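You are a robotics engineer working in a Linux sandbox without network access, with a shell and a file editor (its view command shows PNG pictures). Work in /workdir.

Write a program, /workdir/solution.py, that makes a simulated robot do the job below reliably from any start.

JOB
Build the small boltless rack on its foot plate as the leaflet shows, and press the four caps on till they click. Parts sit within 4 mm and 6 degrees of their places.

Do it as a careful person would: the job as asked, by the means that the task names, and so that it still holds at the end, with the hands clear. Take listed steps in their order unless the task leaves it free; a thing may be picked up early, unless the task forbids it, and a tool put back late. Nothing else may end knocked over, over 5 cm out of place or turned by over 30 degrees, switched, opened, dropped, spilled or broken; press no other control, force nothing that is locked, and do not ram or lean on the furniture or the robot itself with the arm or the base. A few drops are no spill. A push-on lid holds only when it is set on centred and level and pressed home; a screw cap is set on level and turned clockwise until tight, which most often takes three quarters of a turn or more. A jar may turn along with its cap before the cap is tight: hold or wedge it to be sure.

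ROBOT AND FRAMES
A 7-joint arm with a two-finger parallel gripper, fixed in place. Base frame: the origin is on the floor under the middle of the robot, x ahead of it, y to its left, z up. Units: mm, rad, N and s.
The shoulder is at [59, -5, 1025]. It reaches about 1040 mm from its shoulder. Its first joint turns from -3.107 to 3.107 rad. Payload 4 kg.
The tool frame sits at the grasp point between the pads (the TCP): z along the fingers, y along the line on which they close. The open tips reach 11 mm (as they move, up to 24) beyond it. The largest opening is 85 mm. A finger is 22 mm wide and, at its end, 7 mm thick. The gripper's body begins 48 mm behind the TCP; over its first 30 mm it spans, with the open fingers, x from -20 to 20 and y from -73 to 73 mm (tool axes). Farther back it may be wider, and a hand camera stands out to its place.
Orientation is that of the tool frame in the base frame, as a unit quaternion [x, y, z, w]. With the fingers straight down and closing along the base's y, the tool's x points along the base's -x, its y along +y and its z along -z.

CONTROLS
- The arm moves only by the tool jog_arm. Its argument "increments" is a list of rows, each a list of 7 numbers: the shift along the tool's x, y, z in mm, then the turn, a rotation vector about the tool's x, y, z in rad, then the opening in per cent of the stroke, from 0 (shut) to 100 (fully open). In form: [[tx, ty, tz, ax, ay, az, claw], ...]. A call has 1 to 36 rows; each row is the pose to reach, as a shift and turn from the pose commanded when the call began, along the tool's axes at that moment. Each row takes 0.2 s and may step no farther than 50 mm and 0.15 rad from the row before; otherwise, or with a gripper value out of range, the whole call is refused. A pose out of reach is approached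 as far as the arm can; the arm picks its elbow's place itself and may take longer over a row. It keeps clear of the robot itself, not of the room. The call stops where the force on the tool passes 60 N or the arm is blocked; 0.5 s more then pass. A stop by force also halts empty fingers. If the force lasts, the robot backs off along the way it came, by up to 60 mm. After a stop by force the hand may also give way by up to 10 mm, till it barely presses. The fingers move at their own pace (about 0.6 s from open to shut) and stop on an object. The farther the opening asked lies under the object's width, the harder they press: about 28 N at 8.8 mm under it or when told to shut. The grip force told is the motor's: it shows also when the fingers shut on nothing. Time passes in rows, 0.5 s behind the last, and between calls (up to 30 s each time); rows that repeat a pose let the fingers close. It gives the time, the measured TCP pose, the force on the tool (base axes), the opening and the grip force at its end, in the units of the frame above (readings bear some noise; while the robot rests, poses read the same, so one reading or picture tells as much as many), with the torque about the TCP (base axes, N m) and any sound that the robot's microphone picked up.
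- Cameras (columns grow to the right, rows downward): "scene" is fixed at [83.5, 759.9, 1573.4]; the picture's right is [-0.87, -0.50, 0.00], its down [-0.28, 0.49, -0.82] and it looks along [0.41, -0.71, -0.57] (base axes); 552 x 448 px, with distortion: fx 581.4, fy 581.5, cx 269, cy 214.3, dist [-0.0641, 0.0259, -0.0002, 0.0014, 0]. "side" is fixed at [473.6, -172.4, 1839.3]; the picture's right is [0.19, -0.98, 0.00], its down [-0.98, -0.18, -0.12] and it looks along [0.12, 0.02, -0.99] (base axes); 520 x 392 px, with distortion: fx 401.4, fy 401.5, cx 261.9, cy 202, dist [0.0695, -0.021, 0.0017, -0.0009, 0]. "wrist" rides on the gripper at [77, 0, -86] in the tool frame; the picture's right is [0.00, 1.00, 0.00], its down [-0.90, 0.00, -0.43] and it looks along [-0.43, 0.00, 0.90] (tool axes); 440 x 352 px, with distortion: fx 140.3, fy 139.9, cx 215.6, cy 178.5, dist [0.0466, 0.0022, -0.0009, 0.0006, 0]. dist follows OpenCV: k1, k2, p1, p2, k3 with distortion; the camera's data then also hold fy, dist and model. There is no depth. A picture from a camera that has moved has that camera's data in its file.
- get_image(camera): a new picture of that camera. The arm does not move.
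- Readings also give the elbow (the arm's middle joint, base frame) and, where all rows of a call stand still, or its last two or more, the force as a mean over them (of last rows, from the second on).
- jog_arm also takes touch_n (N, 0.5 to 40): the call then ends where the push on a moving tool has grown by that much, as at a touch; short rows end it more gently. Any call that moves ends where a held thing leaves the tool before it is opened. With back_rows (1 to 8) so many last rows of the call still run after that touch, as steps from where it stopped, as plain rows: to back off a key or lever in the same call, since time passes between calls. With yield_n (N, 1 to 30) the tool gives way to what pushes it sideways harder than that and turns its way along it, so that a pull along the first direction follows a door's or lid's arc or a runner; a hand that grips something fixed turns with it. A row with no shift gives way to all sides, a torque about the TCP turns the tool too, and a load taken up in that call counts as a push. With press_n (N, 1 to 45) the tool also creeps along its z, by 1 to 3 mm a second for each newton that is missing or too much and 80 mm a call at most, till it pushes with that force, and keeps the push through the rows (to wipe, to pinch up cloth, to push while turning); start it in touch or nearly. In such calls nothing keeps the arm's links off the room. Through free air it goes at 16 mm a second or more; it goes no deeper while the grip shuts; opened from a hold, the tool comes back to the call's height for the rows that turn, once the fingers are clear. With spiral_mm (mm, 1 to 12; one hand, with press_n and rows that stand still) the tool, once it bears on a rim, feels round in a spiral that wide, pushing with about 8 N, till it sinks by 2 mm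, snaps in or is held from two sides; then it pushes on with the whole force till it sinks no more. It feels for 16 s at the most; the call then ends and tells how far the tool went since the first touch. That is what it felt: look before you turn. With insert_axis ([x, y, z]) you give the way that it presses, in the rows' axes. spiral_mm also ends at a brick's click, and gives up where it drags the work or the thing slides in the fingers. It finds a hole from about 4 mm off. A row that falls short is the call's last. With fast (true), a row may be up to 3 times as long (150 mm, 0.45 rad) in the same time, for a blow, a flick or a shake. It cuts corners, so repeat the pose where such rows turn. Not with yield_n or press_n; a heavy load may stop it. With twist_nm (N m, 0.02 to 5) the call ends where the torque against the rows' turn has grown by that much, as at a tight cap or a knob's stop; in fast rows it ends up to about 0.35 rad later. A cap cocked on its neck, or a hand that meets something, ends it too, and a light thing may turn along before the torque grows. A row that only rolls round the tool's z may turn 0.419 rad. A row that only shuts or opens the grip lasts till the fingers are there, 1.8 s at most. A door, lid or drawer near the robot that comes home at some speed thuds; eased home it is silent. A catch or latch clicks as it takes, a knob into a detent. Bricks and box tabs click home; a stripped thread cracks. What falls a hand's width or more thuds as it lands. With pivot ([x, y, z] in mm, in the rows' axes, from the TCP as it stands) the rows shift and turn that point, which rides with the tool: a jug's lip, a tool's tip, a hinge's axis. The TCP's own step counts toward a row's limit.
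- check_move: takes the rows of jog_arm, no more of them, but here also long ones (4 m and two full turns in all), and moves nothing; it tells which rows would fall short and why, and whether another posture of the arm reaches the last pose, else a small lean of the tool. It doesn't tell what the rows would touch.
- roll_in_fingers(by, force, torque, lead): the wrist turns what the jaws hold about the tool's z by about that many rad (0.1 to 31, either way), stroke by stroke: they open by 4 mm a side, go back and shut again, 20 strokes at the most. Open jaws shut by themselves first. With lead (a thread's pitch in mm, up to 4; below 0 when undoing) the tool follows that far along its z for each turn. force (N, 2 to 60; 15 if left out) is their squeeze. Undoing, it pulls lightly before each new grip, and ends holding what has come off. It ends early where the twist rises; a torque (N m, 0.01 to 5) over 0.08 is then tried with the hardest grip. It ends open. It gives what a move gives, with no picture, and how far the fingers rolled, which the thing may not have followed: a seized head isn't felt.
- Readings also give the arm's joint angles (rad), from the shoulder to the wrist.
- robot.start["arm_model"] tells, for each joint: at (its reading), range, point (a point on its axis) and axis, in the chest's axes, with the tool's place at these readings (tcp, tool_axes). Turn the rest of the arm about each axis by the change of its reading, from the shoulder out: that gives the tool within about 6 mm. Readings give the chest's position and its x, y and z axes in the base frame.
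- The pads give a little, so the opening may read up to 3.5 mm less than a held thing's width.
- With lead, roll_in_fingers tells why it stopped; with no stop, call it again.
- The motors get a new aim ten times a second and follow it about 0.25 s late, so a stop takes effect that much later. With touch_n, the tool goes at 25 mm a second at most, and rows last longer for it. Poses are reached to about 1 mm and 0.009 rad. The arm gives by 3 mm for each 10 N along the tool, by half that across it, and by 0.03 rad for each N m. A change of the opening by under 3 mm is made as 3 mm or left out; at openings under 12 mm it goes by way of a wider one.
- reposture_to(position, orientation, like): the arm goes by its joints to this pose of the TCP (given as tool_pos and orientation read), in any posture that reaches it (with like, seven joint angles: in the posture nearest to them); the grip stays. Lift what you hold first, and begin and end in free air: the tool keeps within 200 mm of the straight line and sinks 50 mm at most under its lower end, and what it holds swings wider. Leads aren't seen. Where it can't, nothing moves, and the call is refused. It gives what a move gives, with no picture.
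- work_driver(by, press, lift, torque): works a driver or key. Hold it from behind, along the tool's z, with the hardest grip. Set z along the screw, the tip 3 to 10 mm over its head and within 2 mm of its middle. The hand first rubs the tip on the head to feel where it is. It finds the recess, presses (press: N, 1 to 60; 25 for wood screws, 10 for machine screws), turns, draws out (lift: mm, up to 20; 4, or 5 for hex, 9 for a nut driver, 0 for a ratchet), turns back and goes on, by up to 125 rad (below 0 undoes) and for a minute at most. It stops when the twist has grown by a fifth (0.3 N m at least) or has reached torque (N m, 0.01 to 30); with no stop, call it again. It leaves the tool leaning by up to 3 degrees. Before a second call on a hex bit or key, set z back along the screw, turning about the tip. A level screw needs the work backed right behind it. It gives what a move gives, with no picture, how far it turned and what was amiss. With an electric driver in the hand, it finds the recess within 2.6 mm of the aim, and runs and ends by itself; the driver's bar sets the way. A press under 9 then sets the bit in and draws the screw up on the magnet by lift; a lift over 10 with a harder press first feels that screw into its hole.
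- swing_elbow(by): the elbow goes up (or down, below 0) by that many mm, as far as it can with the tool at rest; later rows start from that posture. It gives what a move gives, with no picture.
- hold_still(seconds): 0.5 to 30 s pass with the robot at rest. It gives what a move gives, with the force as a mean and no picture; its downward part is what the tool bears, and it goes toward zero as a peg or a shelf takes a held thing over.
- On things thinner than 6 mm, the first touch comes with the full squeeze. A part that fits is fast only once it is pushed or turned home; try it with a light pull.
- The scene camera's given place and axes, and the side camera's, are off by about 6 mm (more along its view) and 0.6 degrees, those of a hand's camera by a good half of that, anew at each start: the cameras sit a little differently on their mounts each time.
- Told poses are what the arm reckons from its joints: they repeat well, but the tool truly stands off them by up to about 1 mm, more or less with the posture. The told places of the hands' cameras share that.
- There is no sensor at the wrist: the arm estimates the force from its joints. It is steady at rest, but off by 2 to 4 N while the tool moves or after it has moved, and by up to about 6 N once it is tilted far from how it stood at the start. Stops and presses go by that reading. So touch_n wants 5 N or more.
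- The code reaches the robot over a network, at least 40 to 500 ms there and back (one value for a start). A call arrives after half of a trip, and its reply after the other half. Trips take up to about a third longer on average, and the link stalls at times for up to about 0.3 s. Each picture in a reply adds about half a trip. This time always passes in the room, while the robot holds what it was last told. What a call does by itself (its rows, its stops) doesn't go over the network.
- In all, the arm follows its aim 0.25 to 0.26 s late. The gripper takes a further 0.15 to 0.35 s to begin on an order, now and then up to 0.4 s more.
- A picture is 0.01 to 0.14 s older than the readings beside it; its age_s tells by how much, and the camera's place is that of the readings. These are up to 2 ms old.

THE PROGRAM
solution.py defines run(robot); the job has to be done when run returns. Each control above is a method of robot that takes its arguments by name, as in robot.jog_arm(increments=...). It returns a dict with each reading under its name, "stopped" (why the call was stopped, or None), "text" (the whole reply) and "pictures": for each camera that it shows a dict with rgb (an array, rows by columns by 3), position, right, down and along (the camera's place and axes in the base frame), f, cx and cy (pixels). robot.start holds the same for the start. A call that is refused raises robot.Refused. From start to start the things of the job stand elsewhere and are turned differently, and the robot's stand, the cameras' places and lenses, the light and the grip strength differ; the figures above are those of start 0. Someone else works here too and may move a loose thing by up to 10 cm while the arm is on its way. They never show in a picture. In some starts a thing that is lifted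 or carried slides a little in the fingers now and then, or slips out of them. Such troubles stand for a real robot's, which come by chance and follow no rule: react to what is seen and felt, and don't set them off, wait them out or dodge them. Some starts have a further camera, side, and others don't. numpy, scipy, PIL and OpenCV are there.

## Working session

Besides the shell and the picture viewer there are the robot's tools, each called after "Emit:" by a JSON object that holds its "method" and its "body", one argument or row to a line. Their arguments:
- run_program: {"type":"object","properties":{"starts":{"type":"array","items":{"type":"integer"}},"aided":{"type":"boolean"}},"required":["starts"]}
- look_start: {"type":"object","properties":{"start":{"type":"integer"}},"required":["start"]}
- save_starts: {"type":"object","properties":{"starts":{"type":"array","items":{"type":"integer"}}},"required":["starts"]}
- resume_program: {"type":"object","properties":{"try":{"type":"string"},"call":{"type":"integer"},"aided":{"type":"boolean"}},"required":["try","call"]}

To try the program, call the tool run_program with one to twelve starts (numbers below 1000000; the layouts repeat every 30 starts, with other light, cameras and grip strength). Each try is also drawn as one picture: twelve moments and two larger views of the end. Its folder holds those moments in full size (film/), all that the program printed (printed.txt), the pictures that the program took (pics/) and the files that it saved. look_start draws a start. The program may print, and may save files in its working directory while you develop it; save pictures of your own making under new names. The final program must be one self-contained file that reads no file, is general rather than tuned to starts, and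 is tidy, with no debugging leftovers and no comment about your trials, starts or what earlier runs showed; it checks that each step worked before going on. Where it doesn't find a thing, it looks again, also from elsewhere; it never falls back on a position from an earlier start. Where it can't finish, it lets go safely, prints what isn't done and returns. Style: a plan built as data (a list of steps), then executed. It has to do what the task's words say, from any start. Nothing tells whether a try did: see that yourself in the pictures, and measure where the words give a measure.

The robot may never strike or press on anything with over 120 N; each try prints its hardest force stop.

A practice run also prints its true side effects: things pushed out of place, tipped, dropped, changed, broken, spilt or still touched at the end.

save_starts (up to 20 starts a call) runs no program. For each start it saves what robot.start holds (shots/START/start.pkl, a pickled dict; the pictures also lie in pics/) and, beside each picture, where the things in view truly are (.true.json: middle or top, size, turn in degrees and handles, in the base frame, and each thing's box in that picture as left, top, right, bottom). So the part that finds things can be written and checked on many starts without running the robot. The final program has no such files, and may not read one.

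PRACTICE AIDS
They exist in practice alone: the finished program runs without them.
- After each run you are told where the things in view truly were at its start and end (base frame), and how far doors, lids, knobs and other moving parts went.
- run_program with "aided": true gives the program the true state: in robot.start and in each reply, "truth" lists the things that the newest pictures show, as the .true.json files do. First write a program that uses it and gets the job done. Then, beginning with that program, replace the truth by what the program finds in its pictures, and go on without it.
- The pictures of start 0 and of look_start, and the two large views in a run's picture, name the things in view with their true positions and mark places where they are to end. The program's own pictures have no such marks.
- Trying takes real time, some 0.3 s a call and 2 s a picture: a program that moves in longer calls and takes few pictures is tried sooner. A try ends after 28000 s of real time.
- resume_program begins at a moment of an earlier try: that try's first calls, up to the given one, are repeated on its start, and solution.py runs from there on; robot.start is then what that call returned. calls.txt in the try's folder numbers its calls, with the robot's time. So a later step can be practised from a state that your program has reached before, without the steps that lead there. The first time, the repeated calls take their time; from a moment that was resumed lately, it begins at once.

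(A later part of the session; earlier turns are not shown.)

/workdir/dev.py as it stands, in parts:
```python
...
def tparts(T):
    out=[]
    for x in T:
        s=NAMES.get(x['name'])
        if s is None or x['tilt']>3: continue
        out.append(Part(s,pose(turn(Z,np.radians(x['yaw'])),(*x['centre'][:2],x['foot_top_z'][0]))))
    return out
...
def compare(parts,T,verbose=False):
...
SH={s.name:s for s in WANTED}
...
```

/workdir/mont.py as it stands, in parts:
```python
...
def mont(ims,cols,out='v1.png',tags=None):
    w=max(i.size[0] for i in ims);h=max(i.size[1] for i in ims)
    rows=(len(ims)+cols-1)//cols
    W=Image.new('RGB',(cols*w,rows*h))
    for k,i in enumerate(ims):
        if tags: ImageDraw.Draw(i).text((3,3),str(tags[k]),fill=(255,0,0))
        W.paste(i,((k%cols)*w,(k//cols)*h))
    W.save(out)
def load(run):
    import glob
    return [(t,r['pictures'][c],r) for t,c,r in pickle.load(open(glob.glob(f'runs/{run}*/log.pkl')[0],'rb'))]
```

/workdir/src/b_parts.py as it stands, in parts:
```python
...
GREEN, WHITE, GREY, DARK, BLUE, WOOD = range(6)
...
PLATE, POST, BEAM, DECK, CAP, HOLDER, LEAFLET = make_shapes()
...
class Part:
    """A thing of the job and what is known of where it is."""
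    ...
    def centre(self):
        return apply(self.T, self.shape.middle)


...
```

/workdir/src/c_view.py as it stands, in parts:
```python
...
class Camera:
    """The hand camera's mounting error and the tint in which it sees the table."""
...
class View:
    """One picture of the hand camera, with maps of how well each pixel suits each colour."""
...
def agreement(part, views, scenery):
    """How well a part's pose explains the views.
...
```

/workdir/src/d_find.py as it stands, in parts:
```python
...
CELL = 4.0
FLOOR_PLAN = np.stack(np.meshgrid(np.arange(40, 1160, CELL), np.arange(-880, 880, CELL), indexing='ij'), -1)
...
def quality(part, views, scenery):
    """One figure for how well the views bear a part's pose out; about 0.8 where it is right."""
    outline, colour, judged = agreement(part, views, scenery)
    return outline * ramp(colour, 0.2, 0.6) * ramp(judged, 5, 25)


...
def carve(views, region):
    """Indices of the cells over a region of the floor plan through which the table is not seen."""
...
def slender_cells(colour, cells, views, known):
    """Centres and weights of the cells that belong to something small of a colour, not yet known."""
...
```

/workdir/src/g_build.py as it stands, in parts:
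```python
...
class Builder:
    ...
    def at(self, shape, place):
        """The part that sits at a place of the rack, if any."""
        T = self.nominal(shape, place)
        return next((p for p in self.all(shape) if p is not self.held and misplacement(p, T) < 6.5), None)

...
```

```bash
cd /workdir; cat src/g_build.py
```

```text
# ---------------------------------------------------------------- the job

BEAM_DROP, DECK_DROP = 14.4, 8.0
# How far above its seat a part is lined up, and from what height on down it is in.
HOVER = {POST: 42.0, BEAM: 68.0, DECK: 54.0, CAP: 22.0}
ENTERED = {POST: 24.0, BEAM: 9.0, DECK: 5.5, CAP: 8.0}
CORNERS, SIDES = list(itertools.product((-1, 1), repeat=2)), [(0, -1), (0, 1)]
PLACES = {POST: CORNERS, BEAM: SIDES, DECK: [(0, 0)], CAP: CORNERS}
HOME = (0, 500, 1060, 0, -0.2, 0)
SURVEY = [(math.radians(bearing), 450, 1030, 0, 0, roll)
          for bearing, roll in ((52, -0.3), (30, 0.5), (8, -0.5), (-14, 0.5), (-36, -0.5), (-54, 0.3))] + \
         [(math.radians(bearing), 660, 1010, 0, -0.4, roll)
          for bearing, roll in ((-44, -0.2), (-26, 0.4), (-8, -0.4), (10, 0.4), (28, -0.4), (46, 0.2))]
SURVEY_SKEWS = [(0, 0, 0, 0, 0, 0), (0.13, -30, -25, 0, 0, 0.4), (-0.13, 30, -10, 0, -0.1, -0.4)]
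SEARCH = [radius * np.array([math.cos(a), math.sin(a), 0])
          for radius, count in ((0, 2), (1.4, 6), (2.8, 10)) for a in np.arange(count) * 2 * np.pi / count]

Step = namedtuple('Step', 'title action shape place')


def turns(shape):
    """The turns that leave a shape as it is."""
    count = 4 if shape is CAP else 2
    return np.array([pose(turn(Z, 2 * np.pi * k / count)) for k in range(count)])


def misplacement(part, T):
    """How far the farthest corner of a part is from where it would be at pose T."""
    corners = part.shape.corners
    return np.linalg.norm(each(T @ turns(part.shape), corners) - apply(part.T, corners), axis=2).max(1).min()


class Builder:
    """Knows where the parts are, and carries out the steps of the plan."""

    def __init__(self, robot):
        self.arm = Arm(robot)
        self.parts, self.camera, self.table, self.surveys = [], None, None, 0
        self.planner = Planner(self.arm.shoulder, self.parts)
        self.held = self.in_hand = self.grasp = None
        self.pressed = set()

    # ---- where things are and belong

    def all(self, shape):
        return [p for p in self.parts if p.shape is shape]

    @property
    def plate(self):
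        if not self.all(PLATE):
            raise Trouble('the foot plate was not found')
        return self.all(PLATE)[0]

    def nominal(self, shape, place):
        """Where the leaflet puts a part; a place is a pair of signs along and across the plate."""
        beam = SOCKET_FLOOR + POCKET_TOP - BEAM_DROP
        height = {POST: SOCKET_FLOOR, BEAM: beam, DECK: beam + 24 - DECK_DROP,
                  CAP: SOCKET_FLOOR + POST_LENGTH - CAP_DEPTH}[shape]
        return self.plate.T @ shift((SOCKET_X * place[0], SOCKET_Y * place[1], height))

    def at(self, shape, place):
        """The part that sits at a place of the rack, if any."""
        T = self.nominal(shape, place)
        return next((p for p in self.all(shape) if p is not self.held and misplacement(p, T) < 6.5), None)

    def fitted(self):
        return [p for shape, places in PLACES.items() for place in places if (p := self.at(shape, place))]

    def bearers(self, shape, place):
        """The parts that take a part at this place."""
        if shape is POST:
            return [self.plate]
        wanted = {CAP: [(POST, place)], BEAM: [(POST, (i, place[1])) for i in (-1, 1)],
                  DECK: [(BEAM, side) for side in SIDES] + [(POST, corner) for corner in CORNERS]}
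        parts = [self.at(*bearer) for bearer in wanted[shape]]
        if None in parts:
            raise Trouble(f'what should bear the {shape.name} is not in place')
        return parts

    def seat(self, shape, place, bearers):
        """Where a part goes, given how its bearers stand."""
        T = self.nominal(shape, place)
        if shape is CAP:
            top = apply(bearers[0].T, POST_LENGTH * Z)
            return pose(turn(Z, math.atan2(bearers[0].T[1, 0], bearers[0].T[0, 0])), np.r_[top[:2], T[2, 3]])
        if shape is BEAM:
            ends = [min(apply(post.T, [(s * 13, 0, POCKET_TOP) for s in (-1, 1)]),
                        key=lambda p: np.linalg.norm(p - T[:3, 3])) for post in bearers]
            along = unit((ends[1] - ends[0]) * (1, 1, 0))
            return pose(aligning(T[:3, 0], along) @ T[:3, :3], np.r_[np.mean(ends, 0)[:2], T[2, 3]])
        if shape is DECK:
            beams, posts = [inv(T) @ p.T for p in bearers[:2]], [inv(T) @ p.T for p in bearers[2:]]
            yaw = np.mean([math.atan(B[1, 0] / B[0, 0]) for B in beams])
            return T @ pose(turn(Z, yaw), (np.mean([P[0, 3] for P in posts]), np.mean([B[1, 3] for B in beams]), 0))
        return T

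    # ---- looking

    def look(self):
        return View(self.camera, *self.arm.picture())

    def look_round(self, part):
        """Pictures of a part from two sides."""
        height = 150 if part.shape in (BEAM, DECK) else 70
        views = []
        for T in sorted(self.planner.viewpoints(part.centre, height, self.arm.opening),
                        key=lambda T: gap(T, self.arm.tool)):
            self.travel(T)
            views.append(self.look())
        return views

    def others(self, part):
        return [p for p in self.parts if p is not part]

    def survey(self):
        """Looks the whole table over, each time from other places; checks the known parts and finds the others."""
        self.go_home()
        self.arm.grip(85)
        stations = self.planner.poses(np.add(SURVEY, SURVEY_SKEWS[self.surveys % len(SURVEY_SKEWS)]))
        self.surveys += 1
        shots = []
        for T in stations[self.planner.clearance(stations, 85, self.planner.room()) > 15]:
            self.travel(T)
            shots.append(self.arm.picture())
        first = not self.parts
        if first:
            self.camera = Camera([picture for picture, _, _ in shots])
        views = [View(self.camera, *shot) for shot in shots]
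        if first:
            self.table = table_top(views)
            large = [p for shape in (PLATE, DECK) if (p := find_flat(shape, views, [], self.table))]
            fit({p: RESTING for p in large}, views, [], (3, 3, 2, 1.5, 1, 1, 0.7), calibrate=True)
        before = [p.T for p in self.all(PLATE)]
        self.review(views)
        known = list(self.parts)
        near = np.linalg.norm(FLOOR_PLAN - self.arm.shoulder[:2], axis=2) < 980
        find_missing(self.parts, views, self.table, ndimage.binary_dilation(self.table, iterations=3) & near)
        if first:
            fit({p: RESTING for p in self.parts if p.shape is not LEAFLET}, views, self.parts, (1.5, 1, 0.7), True)
        for T in before:
            self.plate.T = min(self.plate.T @ turns(PLATE), key=lambda variant: gap(variant, T)[1])
        if self.at(DECK, (0, 0)):  # it hides the beams, and could not lie there without them
            self.parts[:] = [p for p in self.parts if p.shape is not BEAM] + \
                [Part(BEAM, self.nominal(BEAM, side)) for side in SIDES]
        for part in [p for p in self.parts if p.shape in PLACES and p not in known + self.fitted()]:
            if not stands_on_table(part):
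                near = self.look_round(part)
                part.T = best_fit(part.shape, [part.T], FREE, near + views, self.others(part))[0].T
                settle(part, near + views, self.others(part))

    def review(self, views):
        """Forgets the parts that are no longer where they were."""
        fitted = self.fitted() if self.all(PLATE) else []
        for part in list(self.parts):
            trial = Part(part.shape, part.T)
            fit({trial: RESTING}, views, self.others(part), (2, 1.5, 1, 0.7))
            outline, colour, judged = agreement(trial, views, self.others(part))
            if judged > 30 and (outline < (0.3 if part in fitted else 0.45) or colour < 0.4):
                self.parts.remove(part)
            elif judged > 30 and part not in fitted:
                part.T = trial.T

    def watch(self, view):
        """Raises trouble if a near part that should show in a view is missing from it."""
        fitted = self.fitted()
        for part in self.parts:
            if part is not self.held and part not in fitted and np.linalg.norm(part.centre - view.eye) < 400:
                outline, colour, judged = agreement(part, [view], self.parts)
                if judged > 20 and colour < 0.3 and outline < 0.4:
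                    raise Trouble(f'the {part.shape.name} is not where it was')

    def confirm(self, part, view):
        """Corrects a resting part's pose from a near view."""
        trial = Part(part.shape, part.T)
        fit({trial: RESTING}, [view], self.others(part), (4, 3, 2, 1.5, 1, 0.7))
        if quality(trial, [view], self.others(part)) < 0.4:
            raise Trouble(f'the {part.shape.name} is not where it was')
        part.T = trial.T

    def see_held(self, view):
        """Finds how the part sits in the fingers, where it may have slid."""
        part, others = self.held, self.others(self.held)
        part.T = view.tool @ self.in_hand
        pivot = apply(part.T, self.grasp.contact) - part.centre
        closing = view.tool[:3, 1]
        frame = pose(np.c_[unit(np.cross(closing, Z)), closing, np.cross(unit(np.cross(closing, Z)), closing)])
        fit({part: stiffness(frame, (0.5, 0.3, 0.1), (0.005, 0.008, 0.005), pivot)}, [view], others, (2, 1.5, 1, 0.7))
        guesses = [shift(-drop * Z) @ about(part.centre + pivot, turn(closing, angle)) @ part.T
                   for drop in (0, 4, 8, 12) for angle in (0, -0.06, 0.06, -0.12, 0.12, -0.2, 0.2)]
        slid, score = best_fit(part.shape, guesses, stiffness(frame, (0.7, 0.3, 4), (0.003, 0.05, 0.003), pivot),
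                               [view], others)
        if score > quality(part, [view], others) + (0.2 if part.shape is CAP else 0.1):
            part.T = slid.T
        self.in_hand = inv(view.tool) @ part.T

    def see_rack(self, views, parts):
        """Corrects the poses of the plate and of the given parts on it from near views."""
        plate, rack, before = self.plate, self.fitted(), self.plate.T
        fit({plate: stiffness(np.eye(4), (2, 2, 0.5), (0.002, 0.002, 0.01))}, views, self.parts, (2, 1.5, 1, 0.7))
        for part in rack:
            part.T = plate.T @ inv(before) @ part.T
        tie = stiffness(np.eye(4), (0.8, 0.8, 0.1), (0.002, 0.002, 0.03))
        fit({p: tie for p in parts if p is not plate}, views, self.parts, (1.5, 1, 0.7))
        outline, _, judged = agreement(plate, views, self.parts)
        if judged > 80 and outline < 0.25:
            raise Trouble('the foot plate is not where it was')

    def inspect(self, part, place):
        """Checks from two sides that a part which was let go sits at its place."""
        shape, bearers = part.shape, self.bearers(part.shape, place)
        part.T = self.seat(shape, place, bearers)
        views = self.look_round(part)
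        self.see_rack(views, [part] + bearers)
        tilts = [(0, 0, 0)] + [sign * 0.06 * axis for sign in (-1, 1) for axis in (X, Y)]
        guesses = [part.T] + [raised(part.T @ pose(turn(tilt)), 6) for tilt in tilts]
        free, score = best_fit(shape, guesses, stiffness(np.eye(4), 3, 0.03), views, self.others(part))
        if score > quality(part, views, self.others(part)) + 0.1 and misplacement(free, part.T) > 5.5:
            part.T = free.T
        if score < 0.35 or self.at(shape, place) is not part:
            raise Trouble(f'the {shape.name} does not sit at its place')

    # ---- moving

    def route(self, T):
        load = apply(self.in_hand, self.held.shape.points) if self.held else None
        return self.planner.route(self.arm.tool, T, self.arm.opening, self.planner.room(self.held), load)

    def travel(self, T):
        """Takes the hand, and what it holds, along a free path to a pose."""
        corners = self.route(T)
        if corners is None:
            raise Trouble('there is no free path')
        path = []
        for p, q in zip(corners, corners[1:]):
            size = max(np.linalg.norm((q - p)[:3] * (max(p[1], q[1]), 1, 1)) / 42,
                       (abs(q[0] - p[0]) + np.linalg.norm(q[3:5] - p[3:5]) + abs(q[5] - p[5])) / 0.13)
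            shares = np.linspace(0, 1, math.ceil(1.7 * size) + 3)[1:]
            path += [p + (q - p) * s for s in shares - 0.7 * np.sin(2 * np.pi * shares) / (2 * np.pi)]
        self.arm.follow(self.planner.poses(path))
        if self.held and not self.gripping():
            raise Trouble(f'the {self.held.shape.name} fell out of the fingers')

    def rise_clear(self, height):
        """Raises the hand by up to a height, as far as the arm reaches."""
        column = np.array([raised(self.arm.tool, h) for h in spaced(0, height, 10)])
        reachable = np.cumprod(self.planner.posture(column)[1] < 730).sum()
        if reachable > 1:
            self.arm.move(column[reachable - 1], 10)

    def go_home(self):
        """Raises the empty hand and brings the arm into its usual posture."""
        if self.arm.tool[2, 3] < 1000:
            high = self.planner.poses((self.planner.polar(self.arm.tool[:3, 3])[0], *HOME[1:]))[0]
            if self.route(high) is None:
                self.rise_clear(1000 - self.arm.tool[2, 3])
            self.travel(high)
        here = self.planner.coordinates(self.arm.tool)
        if abs(self.arm.joints[2]) > 1 or self.arm.joints[1] < 0 or abs(self.arm.joints[6]) > 1.8:
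            home = self.planner.poses((np.clip(here[0], -0.8, 0.8), *HOME[1:]))
            if not self.arm.reposture(home[0], self.planner.posture(home)[0][0]):
                here[5] += 2 * np.pi * np.sign(self.arm.joints[6]) * (here[5] * self.arm.joints[6] < -2)
                self.arm.follow(self.planner.poses(np.linspace(here, (here[0], *HOME[1:]), 34)[1:]))
                self.arm.reposture(home[0], self.planner.posture(home)[0][0])

    def gripping(self):
        width = self.grasp.width
        return max(1.2, width - 3.5) < self.arm.opening < width + 2.5

    def take(self, move):
        """Looks at the part from above its grip, grips it and lifts it. Fails where it lies otherwise than planned."""
        part, arm, planned = move.part, self.arm, move.part.T
        arm.grip(move.opening)
        self.travel(raised(part.T @ move.roll @ move.G, move.rise))
        view = self.look()
        self.watch(view)
        self.confirm(part, view)
        tool = part.T @ move.roll @ move.G
        if misplacement(part, planned) > 2 and not self.planner.approachable(
                part, part.T, tool, move.width, ((move.opening - move.width) / 2,)):
            return False
        arm.reach(raised(tool, move.rise))
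        if arm.feel(tool, 10, 5):
            arm.move(raised(tool, move.rise))
            raise Trouble(f'the hand met something on its way down to the {part.shape.name}')
        arm.grip(0)
        self.grasp = move
        if not self.gripping():
            arm.grip(move.opening)
            arm.move(raised(tool, move.rise))
            raise Trouble(f'the fingers did not close on the {part.shape.name}')
        in_hand = inv(arm.tool) @ part.T
        contact = apply(in_hand, move.contact)
        squared = about(contact, aligning(in_hand[:3, :3] @ move.G[:3, 1], Y))
        self.held, self.in_hand = part, shift(-contact[1] * Y) @ squared @ in_hand
        arm.move(raised(arm.tool, 30), 8)
        return True

    def let_go(self):
        """Opens the fingers and withdraws the hand upward."""
        part, arm = self.held, self.arm
        part.T, self.held = arm.tool @ self.in_hand, None
        arm.grip(max(13, self.grasp.width + 7))
        self.rise_clear(self.planner.rise(part.shape, part.T, arm.tool))

    def set_down(self, T):
        """Puts the held part down at a pose on the table."""
        part = self.held
        self.travel(raised(T @ inv(self.in_hand), 25))
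        view = self.look()
        self.see_held(view)
        self.watch(view)
        self.arm.reach(raised(T @ inv(self.in_hand), 20))
        self.arm.feel(raised(T @ inv(self.in_hand), -4), 6, 1.5)
        self.let_go()
        part.T = T

    def insert(self, goal, place):
        """Lines the held part up over its seat by sight, and lowers it in by feel."""
        arm, shape = self.arm, self.held.shape
        bearers = self.bearers(shape, place)
        variant = inv(self.seat(shape, place, bearers)) @ goal

        def target(height, offset=(0, 0, 0)):
            return raised(self.seat(shape, place, bearers) @ shift(offset) @ variant @ inv(self.in_hand), height)

        def line_up(height):
            for _ in range(3):
                view = self.look()
                self.see_held(view)
                self.see_rack([view], bearers)
                distance, angle = gap(arm.tool, target(height))
                if distance < 2.5 and angle < 0.02:
                    return
                arm.reach(target(height))

        def entered(offset):
            arm.feel(target(-4, offset))
            height = arm.tool[2, 3] - target(0)[2, 3]
            if not 3 < height < ENTERED[shape]:
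                return height <= 3
            arm.feel(target(-4, offset), 12)
            self.see_held(self.look())
            return gap(arm.tool, target(0))[1] < (0.035 if shape in (BEAM, DECK) else 0.15)

        height = HOVER[shape]
        self.travel(target(height))
        arm.clicked = False
        for count, offset in enumerate(SEARCH):
            if count in (0, 1, 4, 8, 13):
                line_up(height)
            arm.reach(target(height, offset))
            if entered(offset):
                return self.let_go()
            height = max(arm.tool[2, 3] - target(0)[2, 3], ENTERED[shape]) + 8
            arm.move(raised(arm.tool, 8), 6)
        raise Trouble(f'the {shape.name} would not go in')

    def recover(self):
        """Gets the hand empty and free after trouble."""
        part = self.held
        if part and not self.gripping():
            self.parts.remove(part)
            self.held = None
        self.rise_clear(60 if self.arm.tool[2, 3] < 1000 else 0)
        if self.held:
            part.T = self.arm.tool @ self.in_hand
            for T in itertools.islice(self.planner.refuges(part, self.in_hand, self.grasp.width, self.table), 8):
                if self.route(raised(T @ inv(self.in_hand), 25)):
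                    return self.set_down(T)
            self.arm.feel(raised(self.arm.tool, TABLE - self.arm.tool[2, 3]), 6)
            self.let_go()

    # ---- the steps

    def put(self, shape, place):
        """Brings a loose part to its place on the rack, by way of the table if it must be gripped anew."""
        for _ in range(6):
            if self.at(shape, place):
                return
            if abs(self.arm.joints[2]) > 1.3:
                self.go_home()
            seat = self.seat(shape, place, self.bearers(shape, place))
            tips = (0, -0.08, 0.08, -0.16, 0.16, -0.24, 0.24) if shape is BEAM else (0,)
            goals = [(seat @ S @ about(10 * Z, turn(X, tip)), 2 * (tip != 0) + 12 * abs(tip))
                     for S in turns(shape) for tip in tips]
            fitted = self.fitted()
            loose = [p for p in self.all(shape) if p not in fitted]
            move = self.planner.choose(loose, goals, HOVER[shape], self.table)
            if move is None:
                raise Trouble(f'no {shape.name} can be reached' if loose else f'no loose {shape.name} was found')
            if not self.take(move):
                continue
            if not move.final:
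                self.set_down(move.goal)
                continue
            self.insert(move.goal, place)
            if shape is CAP:
                (self.pressed.add if self.arm.clicked else self.pressed.discard)(place)
            return self.inspect(move.part, place)
        raise Trouble(f'the {shape.name} could not be brought to its place')

    def press(self, shape, place):
        """Presses a cap home with the tips of the shut fingers, till it is heard to click."""
        self.put(shape, place)
        if place in self.pressed:
            return
        arm, tool = self.arm, self.planner.pressing_pose(self.at(shape, place))
        if tool is None:
            raise Trouble('the cap cannot be reached')
        arm.grip(0)
        self.travel(raised(tool, 12))
        arm.clicked = False
        for force in (34, 40, 45):
            arm.reach(raised(tool, 12))
            arm.feel(raised(tool, -10), 8)
            arm.bear_down(force)
            arm.move(raised(tool, 12), 6)
            if arm.clicked:
                self.pressed.add(place)
                return self.rise_clear(30)
        raise Trouble('the cap did not click')

    def done(self, step):
        return bool(self.all(PLATE) and self.at(step.shape, step.place)) and \
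            (step.action == 'put' or step.place in self.pressed)

    def make_plan(self):
        """The steps in the leaflet's order; places far from the robot come first."""
        def far_first(shape):
            return sorted(PLACES[shape], key=lambda place: -self.planner.polar(self.nominal(shape, place)[:3, 3])[1])

        plan = [Step(f'stand post {n}', 'put', POST, place) for n, place in enumerate(far_first(POST), 1)]
        plan += [Step(f'hook in beam {n}', 'put', BEAM, place) for n, place in enumerate(far_first(BEAM), 1)]
        plan += [Step('lay the deck on', 'put', DECK, (0, 0))]
        for n, place in enumerate(far_first(CAP), 1):
            plan += [Step(f'set cap {n} on', 'put', CAP, place), Step(f'press cap {n} home', 'press', CAP, place)]
        return plan


def run(robot):
    """Works through the plan. After trouble, and at the end, the table is surveyed and what is missing is done."""
    builder, plan, setbacks = Builder(robot), [], Counter()
    while max(setbacks.values(), default=0) < 5:
        title = 'look the table over'
        try:
            builder.recover()
            builder.survey()
            plan = plan or builder.make_plan()
            if all(map(builder.done, plan)):
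                print('The rack is built and its four caps have clicked home.')
                return
            for step in plan:
                title = step.title
                getattr(builder, step.action)(step.shape, step.place)
            setbacks['last look'] += 1
        except Trouble as trouble:
            print(f'{title}: {trouble}')
            setbacks[title] += 1
    with contextlib.suppress(Trouble):
        builder.recover()
    print('Not done:', ', '.join(step.title for step in plan if not builder.done(step)) or 'the whole rack')
```

```bash
cd /workdir; cat debug_tail.py dev.py ed.py build.sh lg.sh; cat tplan.py | head -70
```

```text
# ================================================================ development logging
import pickle, time, traceback
_LOG=open('log.txt','w'); _SHOTS=[]; _ST={'t':0,'truth':None,'b':None,'n':0}
np.set_printoptions(precision=2,suppress=True,linewidth=200)
def _log(*a): print('%6.1f'%_ST['t'],*a,file=_LOG,flush=True)
def _snap(b): return [(p.shape.name,p.T.copy(),p is b.held) for p in b.parts]
def _d(A,B):
    return '%s %s'%(np.round(B[:3,3]-A[:3,3],1).tolist(),np.round(np.degrees(rotvec(B[:3,:3]@A[:3,:3].T)),1).tolist())
class _Robot:
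    def __init__(s,r): s.r=r; s.start=r.start; s.Refused=r.Refused
    def __getattr__(s,k):
        def f(**a):
            _ST['n']+=1
            try: r=getattr(s.r,k)(**a)
            except s.Refused as e: _log('REFUSED',k,str(e)[:200]); raise
            _ST['t']=r.get('time',_ST['t'])
            if k=='get_image': _ST['truth']=r.get('truth')
            else:
                extra=[l for l in r['text'].split('\n') if not l.startswith(('time','tool_pos','orientation','wrist_','width','grip_force','joint','elbow','chest','truth'))]
                o={x:y for x,y in a.items() if x not in('increments','position','orientation','like')}
                _log('   .%d'%_ST['n'],k[:3],len(a.get('increments',[])),o or '',r['tool_pos'],'F',r['wrist_force'],'w',r['width'],'q3 %.1f'%r['joint angles'][2],' | '.join(extra)[:260])
            return r
        return f
def _wrap(cls,name,after=None,before=None):
    old=getattr(cls,name)
    def f(self,*a,**k):
        c=before(self,*a,**k) if before else None
        r=old(self,*a,**k)
        if after: after(self,r,c,*a,**k)
        return r
    setattr(cls,name,f)
def _pic(arm,r,c):
    b=_ST['b']; _SHOTS.append(1)
    pickle.dump(dict(shot=r,parts=_snap(b),error=b.camera and b.camera.error,tint=b.camera and b.camera.tint,in_hand=b.in_hand,contact=b.grasp and b.grasp.contact,truth=_ST['truth'],t=_ST['t'],call=_ST['n']),open('s%03d.pkl'%(len(_SHOTS)-1),'wb'))
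    _log('  PIC',len(_SHOTS)-1)
_wrap(Arm,'picture',_pic)
_wrap(Builder,'__init__',lambda b,r,c,robot:_ST.update(b=b))
def _sv(b,r,c,*a,**k):
    _log('SURVEY cpu %.0f'%(time.process_time()-c),'cam',b.camera.error[:3,3],np.degrees(rotvec(b.camera.error[:3,:3])),' '.join('%s%s'%(p.shape.name[:4],np.round(p.centre).astype(int).tolist())+('t%d'%np.degrees(np.arccos(min(1,p.T[2,2]))) if p.T[2,2]<.999 and p.shape is not LEAFLET else '') for p in b.parts).replace(', ',','))
    pickle.dump(dict(parts=_snap(b),error=b.camera.error,table=b.table),open('survey%03d.pkl'%len(_SHOTS),'wb'))
_wrap(Builder,'survey',_sv,lambda b,*a,**k:time.process_time())
_wrap(Builder,'put',None,lambda b,s,p:b.at(s,p) or _log('PUT',s.name,p))
_wrap(Builder,'press',None,lambda b,s,p:p in b.pressed or _log('PRESS',p))
def _lean(T): return np.degrees(np.arccos(np.clip(-T[2,2],-1,1)))
_wrap(Builder,'take',None,lambda b,m:_log(' TAKE',np.round(m.part.centre),'contact',m.contact,'close',np.abs(m.G[:3,1]).argmax(),'lean %.0f/%.0f'%(_lean(m.part.T@m.G),_lean(m.goal@m.G)),'roll %.2f'%gap(m.roll,np.eye(4))[1],'open',m.opening,'final' if m.final else 'stopover %s'%np.round(m.goal[:3,3])))
_NM={'post':'rack post','beam':'rack beam','deck':'rack deck','cap':'post cap','foot plate':'rack foot plate'}
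def _tr(shape,T):
    c=apply(T,shape.middle); L=[x for x in _ST['truth'] or [] if x['name']==_NM.get(shape.name)]
    if not L: return '-'
    x=min(L,key=lambda x:np.linalg.norm(c-x['centre'])); per=90 if shape is CAP else 180
    return 'T%s t%d/%.0f y%.0f'%(np.round(x['centre']-c,1).tolist(),x['tilt'],np.degrees(np.arccos(np.clip(T[2,2],-1,1))),(x['yaw']-np.degrees(math.atan2(T[1,0],T[0,0]))+per/2)%per-per/2)
_wrap(Builder,'confirm',lambda b,r,c,p,v:_log('  confirm',p.shape.name,_d(c,p.T),np.array(agreement(p,[v],b.parts)),_tr(p.shape,p.T)),lambda b,p,v:p.T)
_wrap(Builder,'see_held',lambda b,r,c,v:_log('  held',b.held.shape.name,'pre',_tr(b.held.shape,c),'fit',_d(c,b.held.T),np.array(agreement(b.held,[v],b.parts)),'post',_tr(b.held.shape,b.held.T)),lambda b,v:v.tool@b.in_hand)
_wrap(Builder,'see_rack',lambda b,r,c,vs,ps:_log('  rack',' ; '.join(p.shape.name[:4]+' %s'%np.round(p.T[:2,3]-T[:2,3],1).tolist()+' q%.2f/%d'%agreement(p,vs,b.parts)[::2] for p,T in c)),lambda b,vs,ps:[(p,p.T) for p in dict.fromkeys(b.all(PLATE)+list(ps))])
_wrap(Builder,'inspect',lambda b,r,c,p,pl:_log('  INSPECT',p.shape.name,'mis %.1f'%misplacement(p,b.nominal(p.shape,pl)),_tr(p.shape,p.T)))
_wrap(Builder,'recover',None,lambda b:_log('RECOVER',b.held and b.held.shape.name,b.arm.opening))
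_feel=Arm.feel
def _f(arm,T,*a,**k):
    r=_feel(arm,T,*a,**k); _log('  feel',r,'left',_d(T,arm.tool)); return r
Arm.feel=_f
_oi=Trouble.__init__
Trouble.__init__=lambda s,*a:(_log('TROUBLE',*a),Exception.__init__(s,*a))[1]
_run=run
def run(robot):
    try: _run(_Robot(robot))
    except BaseException: _log(traceback.format_exc()); print(traceback.format_exc()[-600:])
    _log('END')
    if _ST['b']: pickle.dump(_snap(_ST['b']),open('end.pkl','wb'))
import glob,pickle,sys,time,json,os
from PIL import Image,ImageDraw
for f in sorted(glob.glob('/workdir/src/*.py')): exec(compile(open(f).read(),f,'exec'))
from mont import mont
S8=[0,2,3,5,12,14,17,22,25,26,27,28]
def rec(n,run='008'): return pickle.load(open(f'runs/{run}_start{n}/log.pkl','rb'))
def alltruth(L):
    out=[]
    for t,c,r in L:
        for x in r.get('truth',[]):
            if not any(x['name']==y['name'] and np.abs(np.subtract(x['centre'],y['centre'])).max()<4 for y in out): out.append(x)
    return out
NAMES={'rack foot plate':PLATE,'rack post':POST,'rack beam':BEAM,'rack deck':DECK,'post cap':CAP}
def tparts(T):
    out=[]
    for x in T:
        s=NAMES.get(x['name'])
        if s is None or x['tilt']>3: continue
        out.append(Part(s,pose(turn(Z,np.radians(x['yaw'])),(*x['centre'][:2],x['foot_top_z'][0]))))
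    return out
np.set_printoptions(precision=2,suppress=True,linewidth=200)
def toolT(r): return pose(Rotation.from_quat(r['orientation']).as_matrix(),r['tool_pos'])
def mkviews(L):
    L=[x for x in L if x[1]=='wrist']
    cam=Camera([r['pictures']['wrist'] for t,c,r in L]); V=[]
    for t,c,r in L:
        rd=r['reading']; v=View(cam,r['pictures'][c],toolT(rd),rd['width']); v.rgb=r['pictures'][c]['rgb']; v.tag=t; V.append(v)
    return cam,V
def overlay(v,parts,crop=None,sc=3,scenery=(),match=True,around=None,half=50):
    if around is not None:
        u=v.project(np.array([around]))[0][0]; crop=(int(u[0])-half,int(u[1])-half,int(u[0])+half,int(u[1])+half)
    crop=crop or (0,0,*v.size)
    im=Image.fromarray(v.rgb).crop(crop); im=im.resize((im.size[0]*sc,im.size[1]*sc),Image.BICUBIC); d=ImageDraw.Draw(im)
    B=Boxes([(p.T,p.shape.boxes) for p in dict.fromkeys(list(parts)+list(scenery))])
    for p in parts:
        e=visible_edges(v,p.shape,p.T,B)
        if len(e[0])==0: continue
        uv=v.project(apply(p.T,e[0]))[0]
        for (x,y),o in zip((uv+0.5-crop[:2])*sc,e[4]): d.ellipse((x-.8,y-.8,x+.8,y+.8),fill=(255,0,0) if o else (255,0,255))
    return im
def yawof(T): return np.degrees(math.atan2(T[1,0],T[0,0]))
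NAMES2=dict(NAMES); NAMES2.update({'post holder':HOLDER,'rack leaflet':LEAFLET})
def compare(parts,T,verbose=False):
    out=[];used=set()
    for x in T:
        s=NAMES2.get(x['name'])
        if s is None: continue
        c=[p for p in parts if p.shape is s]
        def cen(p):
            P=apply(p.T,s.boxes.reshape(-1,3) if s is LEAFLET else s.corners); return p.centre if s is not LEAFLET else apply(p.T,[0,0,162])
        if not c: out.append('MISS '+s.name+str(x['centre'])); continue
        p=min(c,key=lambda p:np.linalg.norm(cen(p)-x['centre'])); d=cen(p)-x['centre']
        if np.linalg.norm(d)>25: out.append('MISS '+s.name+str(x['centre'])); continue
        used.add(p); tilt=np.degrees(np.arccos(np.clip(p.T[2,2],-1,1)))
        per=90 if s is CAP else 180
        dy=(yawof(p.T)-x['yaw']+per/2)%per-per/2 if x['tilt']<30 else 0
        if s is LEAFLET: tilt=0
        if verbose or np.abs(d).max()>(8 if s is LEAFLET else 2.5) or abs(dy)>4 or abs(tilt-x['tilt'])>3: out.append('%s%s d%s y%.1f t%.0f/%d'%(s.name,np.round(x['centre']).astype(int).tolist(),np.round(d,1).tolist(),dy,tilt,x['tilt']))
    out+=['EXTRA %s %s'%(p.shape.name,np.round(p.centre).tolist()) for p in parts if p not in used]
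    return out
SH={s.name:s for s in WANTED}
def loadparts(n): return [Part(SH[k],T) for k,T in pickle.load(open(f'/tmp/parts{n}.pkl','rb'))]
def wire(v,items,crop=None,sc=2,gamma=1):
    crop=crop or (0,0,*v.size)
    im=Image.fromarray(np.clip((v.rgb/255.)**gamma*255,0,255).astype('u1')).crop(crop); im=im.resize((im.size[0]*sc,im.size[1]*sc),Image.BICUBIC); d=ImageDraw.Draw(im)
    for T,boxes in items:
      for b in boxes:
        for i,j,k in ((0,1,2),(1,2,0),(2,0,1)):
            for sj in(0,1):
                for sk in (0,1):
                    P=np.zeros((20,3)); P[:,i]=np.linspace(b[0,i],b[1,i],20); P[:,j]=b[sj,j]; P[:,k]=b[sk,k]
                    uv,ok=v.project(apply(T,P)); uv=(uv[ok]+.5-crop[:2])*sc
                    if len(uv)>1: d.line([tuple(x) for x in uv],fill=(255,0,0))
    return im

class _Cam: pass
def snap(run,n,k):
    s=pickle.load(open(f'runs/{run}_start{n}/s{k:03d}.pkl','rb'))
    c=Camera.__new__(Camera); c.error=s['error']; c.tint=s['tint']
    v=View(c,*s['shot']); v.rgb=s['shot'][0]['rgb']
    parts=[Part(SH[a],T) for a,T,h in s['parts']]
    held=next((p for p,(a,T,h) in zip(parts,s['parts']) if h),None)
    if held: held.T=v.tool@s['in_hand']
    return v,parts,held,s
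def sub(f,a,b,n=1):
    f='/workdir/src/'+f if '/' not in f else f
    s=open(f).read(); assert s.count(a)>=1,(f,a); assert n==0 or s.count(a)==1,('ambiguous',f,a); open(f,'w').write(s.replace(a,b))
def between(f,a,b,new):
    f='/workdir/src/'+f if '/' not in f else f
    s=open(f).read(); i=s.index(a); j=s.index(b,i) if b else len(s); open(f,'w').write(s[:i]+new+s[j:])
#!/bin/bash
cd /workdir
if [ "$1" = final ]; then cat src/*.py > solution.py; else cat src/*.py debug_tail.py > solution.py; fi
python -c "import solution" && echo built
#!/bin/bash
# lg.sh run start : log without jogs and pictures
grep -v "^ *[0-9.]* *\.[0-9]* jog" /workdir/runs/$1_start$2/log.txt | grep -v PIC | cut -c1-${3:-200}
exec(open('/workdir/dev.py').read())
from tr import truth
for s in (POST,BEAM,DECK,CAP): t=time.time(); print(s.name,len(grips(s).G),'%.1f'%(time.time()-t),end='; ')
print(len(hand_points(20)[0]))
def goalsfor(shape,T):
    out=[]
    for k in range(4 if shape is CAP else 2):
        S=pose(turn(Z,k*np.pi/(2 if shape is CAP else 1)))
        for r in ((0,-.08,.08,-.16,.16,-.24,.24) if shape is BEAM else (0,)): out.append((T@S@about(np.array([0,0,10.]),turn(X,r)),2*(r!=0)+12*abs(r)))
    return out
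for n in map(int,sys.argv[1:]):
    parts=loadparts(n); cam,V=mkviews(rec(n)); table=table_top(V); pl=Planner(np.array([60,0,1024.8]),parts)
    plate=[p for p in parts if p.shape is PLATE][0]; done=set()
    cs=sorted([(i,j) for i in (-1,1) for j in (-1,1)],key=lambda c:-np.linalg.norm(apply(plate.T,(120*c[0],60*c[1],0))[:2]-(60,0)))
    steps=[(POST,(120*i,60*j,12),42) for i,j in cs]+[(BEAM,(0,60*j,12+114-14.4),66) for j in (cs[0][1],-cs[0][1])]+[(DECK,(0,0,12+123.6-8),53)]+[(CAP,(120*i,60*j,12+146),24) for i,j in cs]
    out=[];t0=time.time()
    for shape,at,hover in steps:
        for k in range(4):
            t=time.time(); m=pl.choose([p for p in parts if p.shape is shape and p not in done],goalsfor(shape,plate.T@shift(at)),hover,table)
            if m is None: out.append(shape.name+' NONE'); break
            a=m.part.T@m.roll@m.G; b=m.goal@m.G
            out.append('%s%s %d/%d%s%s q7 %.1f/%.1f'%(shape.name[0].upper(),'' if m.final else '~',np.degrees(np.arccos(-a[2,2].clip(-1,1))),np.degrees(np.arccos(-b[2,2].clip(-1,1))),' roll' if gap(m.roll,np.eye(4))[1]>.01 else '',' groll%.2f'%np.arccos(m.goal[2,2]) if m.final and m.goal[2,2]<.999 else '',*pl.posture(np.array([a,b]))[0][:,6])+(' %.0fs'%(time.time()-t) if time.time()-t>4 else ''))
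            m.part.T=m.goal if not m.final else plate.T@shift(at)
            if m.final: done.add(m.part); break
    print(n,'%.0fs'%(time.time()-t0),' | '.join(out))
```

```bash
cd /workdir; for s in 12 18 24; do ./lg.sh 011 $s 420 | grep -E "SURVEY|TROUBLE" | head -3; done; cat tr.py mont.py; ls runs/011_start12 | head -20; ls shots/12
```

```text
 108.9 SURVEY cpu 43 cam [-0.36  0.02 -3.92] [ 0.33 -0.15  0.22] foot[488,-215,761] leaf[930,-143,837] post[559,58,760] deck[635,-584,758] beam[475,-506,752] beam[402,-542,752] post[702,13,756]t85 post[679,-250,820] post[489,-3,820] cap[421,48,749] cap[646,-45,749] cap[746,146,748] cap[611,189,749]
 185.5 TROUBLE no post can be reached
 252.1 SURVEY cpu 21 cam [-0.36  0.02 -3.92] [ 0.33 -0.15  0.22] foot[488,-215,761] leaf[931,-144,837] post[559,57,760] deck[634,-584,758] beam[475,-506,752] beam[402,-542,752] post[702,14,756]t85 post[584,-122,833] post[505,-349,832] cap[421,48,749] cap[646,-46,749] cap[746,146,749] cap[611,189,749]
 117.0 SURVEY cpu 45 cam [ 0.36 -1.49  3.1 ] [-0.15  0.04  0.45] foot[542,-144,761] leaf[931,-133,837] post[604,84,760] deck[631,-512,758] beam[471,-430,752] beam[375,-420,752] post[407,270,820] post[687,59,820] post[493,-3,750]t90 cap[501,299,748] cap[393,35,748] cap[752,216,748] cap[573,256,748]
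 337.0 TROUBLE no loose post was found
 415.8 SURVEY cpu 21 cam [ 0.36 -1.49  3.1 ] [-0.15  0.04  0.45] foot[542,-144,760] leaf[930,-133,837] post[603,84,760] deck[631,-512,758] beam[471,-430,752] beam[374,-420,752] post[678,-151,831] post[629,-41,831] post[457,-248,832] cap[501,299,748] cap[393,35,748] cap[752,217,748] cap[573,255,748]
 128.0 SURVEY cpu 44 cam [1.92 2.05 2.25] [-0.29 -0.06  0.22] foot[563,-185,761] leaf[917,-253,837] post[663,116,760] deck[635,-524,758] beam[494,-559,752]t179 beam[407,-409,752] post[537,79,820] post[451,228,820] post[665,-39,750]t89 cap[382,-85,748] cap[477,111,748] cap[406,-189,748] cap[370,155,748]
 284.9 TROUBLE no loose post was found
 353.2 SURVEY cpu 21 cam [1.92 2.05 2.25] [-0.29 -0.06  0.22] foot[562,-185,761] leaf[917,-253,837] post[664,115,760] deck[635,-525,758] beam[495,-559,752]t179 beam[407,-409,752] post[616,-62,831] post[628,-303,832] post[509,-309,832] cap[382,-85,748] cap[477,111,748] cap[406,-189,748] cap[370,155,748]
import json,glob,sys
def truth(n):
    out=[]
    for f in sorted(glob.glob(f'shots/{n}/pics/*.true.json')):
        t=json.load(open(f))['things']
        if len(t)>len(out): out=t
    return out
if __name__=='__main__':
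  for n in list(range(30))+[30,31,32]:
    t=truth(n)
    def f(x): return '(%d,%d,%d y%d t%d)'%(*x['centre'],x['yaw'],x['tilt'])
    print(n,len(t),'PL',*[f(x) for x in t if 'foot' in x['name']],'D',*[f(x) for x in t if 'deck' in x['name']],'B',*[f(x) for x in t if 'beam' in x['name']])
    print('     P',*[f(x) for x in t if 'rack post' in x['name']])
    print('     C',*[f(x) for x in t if 'cap' in x['name']])
import pickle,sys,numpy as np
from PIL import Image,ImageDraw
def mont(ims,cols,out='v1.png',tags=None):
    w=max(i.size[0] for i in ims);h=max(i.size[1] for i in ims)
    rows=(len(ims)+cols-1)//cols
    W=Image.new('RGB',(cols*w,rows*h))
    for k,i in enumerate(ims):
        if tags: ImageDraw.Draw(i).text((3,3),str(tags[k]),fill=(255,0,0))
        W.paste(i,((k%cols)*w,(k//cols)*h))
    W.save(out)
def load(run):
    import glob
    return [(t,r['pictures'][c],r) for t,c,r in pickle.load(open(glob.glob(f'runs/{run}*/log.pkl')[0],'rb'))]
calls.txt
end.pkl
film
film.png
log.txt
pics
printed.txt
s000.pkl
s001.pkl
s002.pkl
s003.pkl
s004.pkl
s005.pkl
s006.pkl
s007.pkl
s008.pkl
s009.pkl
s010.pkl
s011.pkl
s012.pkl
pics
start.pkl
```

```bash
cd /workdir; cat > near.py <<'E'
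import json,glob,numpy as np
for n in range(30):
    seen=[]
    for f in glob.glob(f'shots/{n}/pics/*.true.json'):
        d=json.load(open(f)); d=d if isinstance(d,list) else d.get('things',d)
        for x in d:
            if not any(x['name']==y['name'] and np.abs(np.subtract(x['centre'],y['centre'])).max()<4 for y in seen): seen.append(x)
    o=[]
    for x in seen:
        c=x['centre']; r=np.hypot(c[0]-60,c[1]); b=np.degrees(np.arctan2(c[1],c[0]-60))
        if 'table' in x['name']: continue
        if r<400 or r>800 or abs(b)>48: o.append('%s r%d b%d%s'%(x['name'].split()[-1],r,b,' t%d'%x['tilt'] if x.get('tilt',0)>5 and 'leaf' not in x['name'] else ''))
    print(n,len(seen),'; '.join(o))
E
python near.py
```

```text
0 12 deck r848 b-34; cap r875 b6
1 13 beam r794 b-55; beam r559 b-52; deck r826 b-40
2 13 beam r619 b-49
3 13 beam r647 b-49
4 13 post r359 b4; deck r888 b-38
5 13 beam r566 b-50
6 12 deck r827 b-30
7 13 beam r537 b-50; beam r685 b-50; deck r834 b-44
8 12 deck r809 b-31
9 13 deck r847 b-37
10 13 deck r873 b-40
11 13 beam r694 b-53; beam r682 b-48; deck r802 b-40; cap r807 b9
12 14 post r295 b7; beam r655 b-50; beam r641 b-57; deck r820 b-45; cap r363 b7; leaflet r841 b-10
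13 12 
14 14 beam r642 b-57; deck r808 b-35; cap r360 b6; leaflet r856 b-4
15 13 
16 13 post r809 b12; deck r809 b-40
17 12 deck r810 b-39; cap r373 b-3
18 13 post r363 b26; beam r525 b-53; cap r335 b5
19 13 beam r665 b-56; cap r355 b17; cap r397 b8
20 13 post r317 b13; beam r633 b-48; beam r609 b-58
21 13 post r366 b3; cap r339 b18; cap r325 b-11
22 12 deck r890 b-35
23 13 post r356 b27; post r359 b-21; beam r599 b-55; deck r811 b-45; cap r345 b16
24 12 post r308 b0; beam r708 b-51; beam r536 b-49; cap r346 b26; cap r332 b-14; cap r394 b-28
25 13 beam r640 b-52; deck r850 b-38; cap r368 b16
26 13 post r337 b-7; beam r616 b-55; deck r904 b-35; cap r386 b28; cap r379 b5; cap r334 b-16
27 13 post r824 b-9; deck r877 b-33
28 13 post r642 b64; post r325 b54; deck r807 b0; cap r501 b67; cap r813 b51; cap r396 b8; holder r480 b50
29 13 beam r693 b-51; beam r658 b-62; deck r895 b-45; cap r379 b19; cap r331 b-4; cap r365 b-15
```

```bash
cd /workdir; cat > t1.py <<'E'
exec(open('/workdir/dev.py').read())
ims=[]
for k in range(12):
    s=pickle.load(open(f'runs/011_start12/s{k:03d}.pkl','rb'))
    ims.append(Image.fromarray(s['shot'][0]['rgb']))
mont(ims,4,tags=range(12))
E
python t1.py
```

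```text
(no output)
```

View /workdir/v1.png

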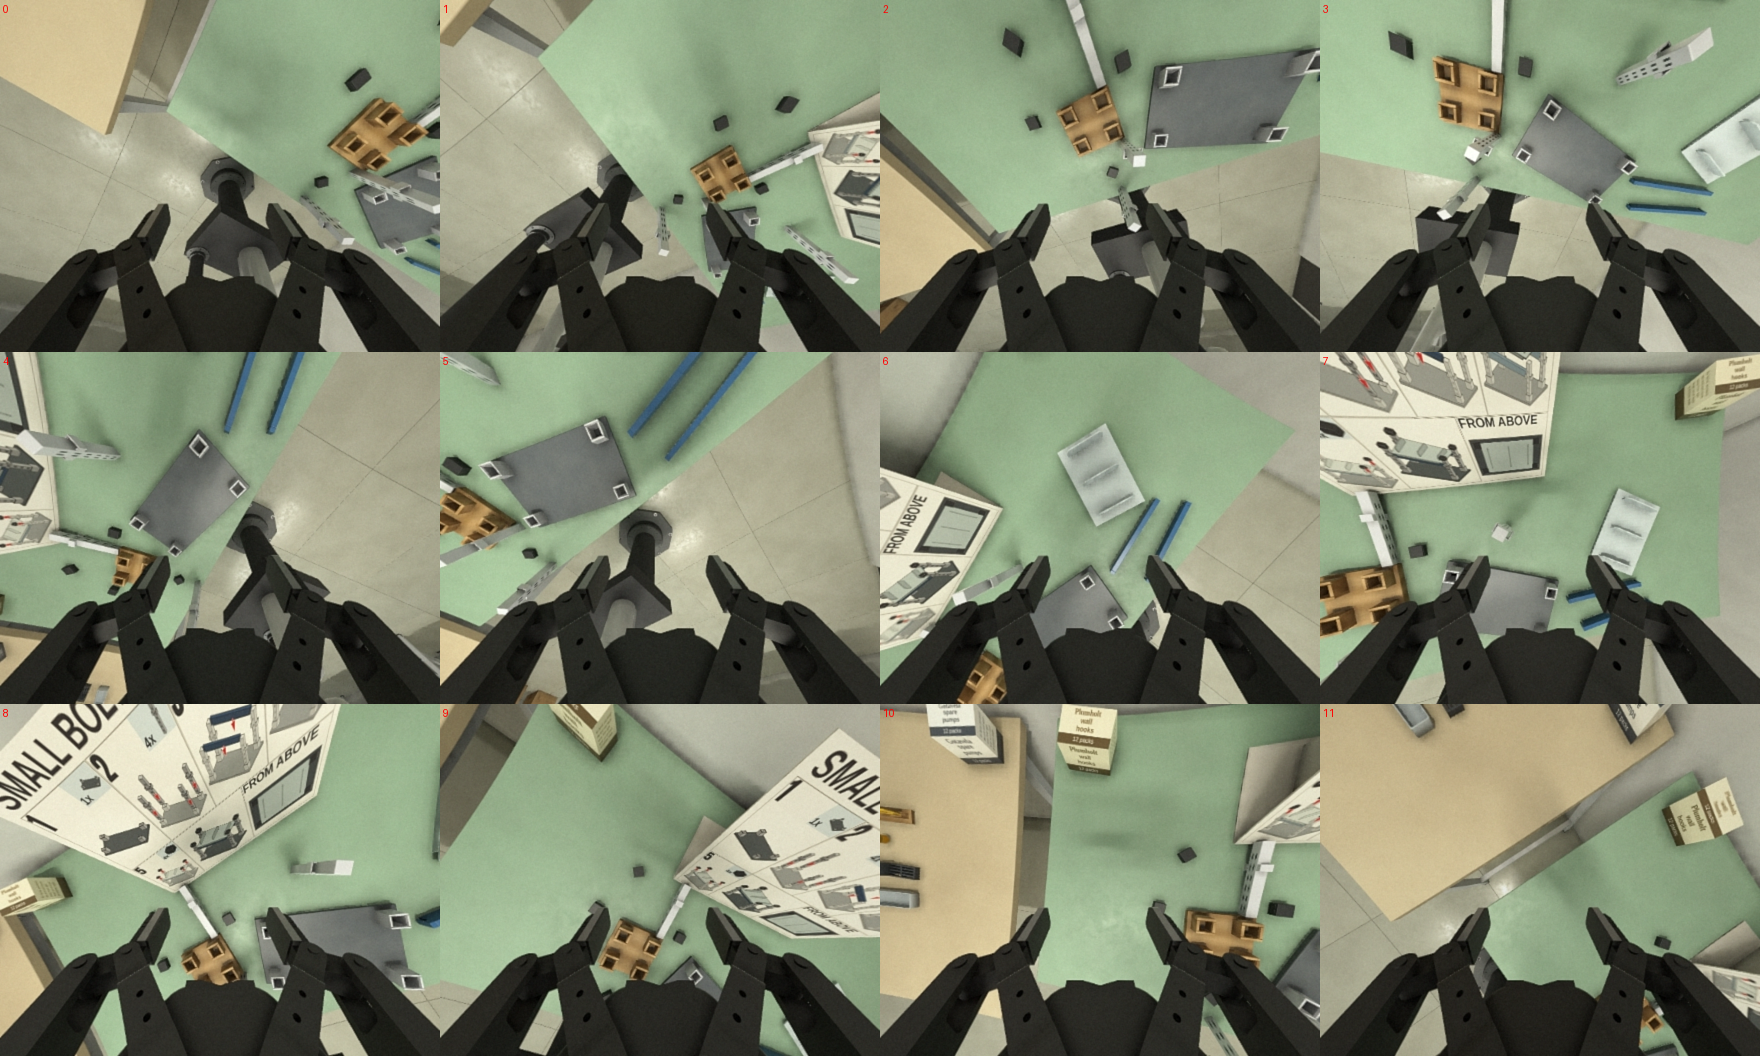

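```bash
cd /workdir; cat >> dev.py <<'E'

def survey_data(run,n,k0=0):
    f=sorted(glob.glob(f'runs/{run}_start{n}/survey*.pkl'))[0]; d=pickle.load(open(f,'rb'))
    S=[pickle.load(open(f'runs/{run}_start{n}/s{k:03d}.pkl','rb')) for k in range(k0,40) if os.path.exists(f'runs/{run}_start{n}/s{k:03d}.pkl')]
    S=[s for s in S if s['error'] is None]
    cam=Camera([s['shot'][0] for s in S]); cam.error=d['error']; V=[]
    for s in S: v=View(cam,*s['shot']); v.rgb=s['shot'][0]['rgb']; V.append(v)
    T=[]
    for s in S:
        for x in s['truth'] or []:
            if not any(x['name']==y['name'] and np.abs(np.subtract(x['centre'],y['centre'])).max()<4 for y in T): T.append(x)
    return V,[Part(SH[a],T_) for a,T_,h in d['parts']],d['table'],T
E
cat > t1.py <<'E'
exec(open('/workdir/dev.py').read())
for n in (12,18,24):
    V,parts,table,T=survey_data('011',n)
    print(n,compare(parts,T), 'table x',FLOOR_PLAN[table].min(0),FLOOR_PLAN[table].max(0))
    near=np.linalg.norm(FLOOR_PLAN-(60,0),axis=2)<980
    cells=carve(V,ndimage.binary_dilation(table,iterations=3)&near)
    pts,w=slender_cells(WHITE,cells,V,parts)
    for p in tparts(T):
        if p.shape is POST and p.centre[0]<400:
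            d=np.linalg.norm(pts[:,:2]-p.centre[:2],axis=1)<15
            print(' cells',d.sum(),len(pts),w[d].sum(),'q',quality(p,V,parts),[tuple(np.round(agreement(p,[v],parts),2)) for v in V[:6]])
E
python t1.py | sed 's/np.float64//g'
```

```text
12 ['MISS post[353.0, 38.0, 820.0]', 'leaflet[889, -147, 873] d[-15.5, -0.7, 12.3] y0.2 t0/0'] table x [ 332. -880.] [1048.  500.]
 cells 514 103536 157.11597 q 0.3506294303644705 [((0.33), (0.76), (74.18)), ((0.19), (0.81), (63.07)), ((0.69), (0.73), (69.32)), ((0.29), (0.81), (78.59)), ((0.18), (0.68), (24.9)), ((0.29), (0.65), (58.28))]
18 ['MISS post[385.0, 162.0, 820.0]', 'leaflet[890, -134, 873] d[-16.4, 0.3, 12.3] y-0.1 t0/0'] table x [ 332. -852.] [1056.  556.]
 cells 538 112455 197.89009 q 0.5122267209727474 [((0.9), (0.87), (87.47)), ((0.75), (0.82), (65.35)), ((0.26), (0.78), (70.39)), ((0.31), (0.81), (119.72)), ((0.11), (0.32), (18.99)), ((0.52), (0.79), (88.83))]
24 ['MISS post[368.0, 1.0, 820.0]', 'beam[496, -558, 752] d[-1.5, -0.6, -0.1] y-0.1 t180/0', 'leaflet[876, -258, 873] d[-15.4, -3.2, 12.3] y0.1 t0/0'] table x [ 336. -880.] [1060.  504.]
 cells 715 105943 250.0553 q 0.47703398241927414 [((0.83), (0.9), (83.31)), ((0.72), (0.91), (59.78)), ((0.59), (0.75), (48.85)), ((0.24), (0.79), (55.64)), ((0.17), (0.73), (48.68)), ((0.18), (0.72), (75.21))]
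```

```bash
cd /workdir; cat > t1.py <<'E'
exec(open('/workdir/dev.py').read())
ims=[]
for n in (12,18,24):
    V,parts,table,T=survey_data('011',n)
    near=np.linalg.norm(FLOOR_PLAN-(60,0),axis=2)<980
    cells=carve(V,ndimage.binary_dilation(table,iterations=3)&near)
    pts,w=slender_cells(WHITE,cells,V,[p for p in parts if p.shape is not POST])
    A=np.zeros(table.shape+(3,)); np.add.at(A[...,0],(cells[:,0],cells[:,1]),1/50); 
    ij=np.round((pts[:,:2]-FLOOR_PLAN[0,0])/CELL).astype(int); np.add.at(A[...,1],(ij[:,0],ij[:,1]),w/15); A[...,2]=table*.4
    ims.append(Image.fromarray((np.clip(A,0,1)*255).astype('u1')[::-1,::-1]).resize((660,420)))
mont(ims,2)
E
python t1.py
```

```text
(no output)
```

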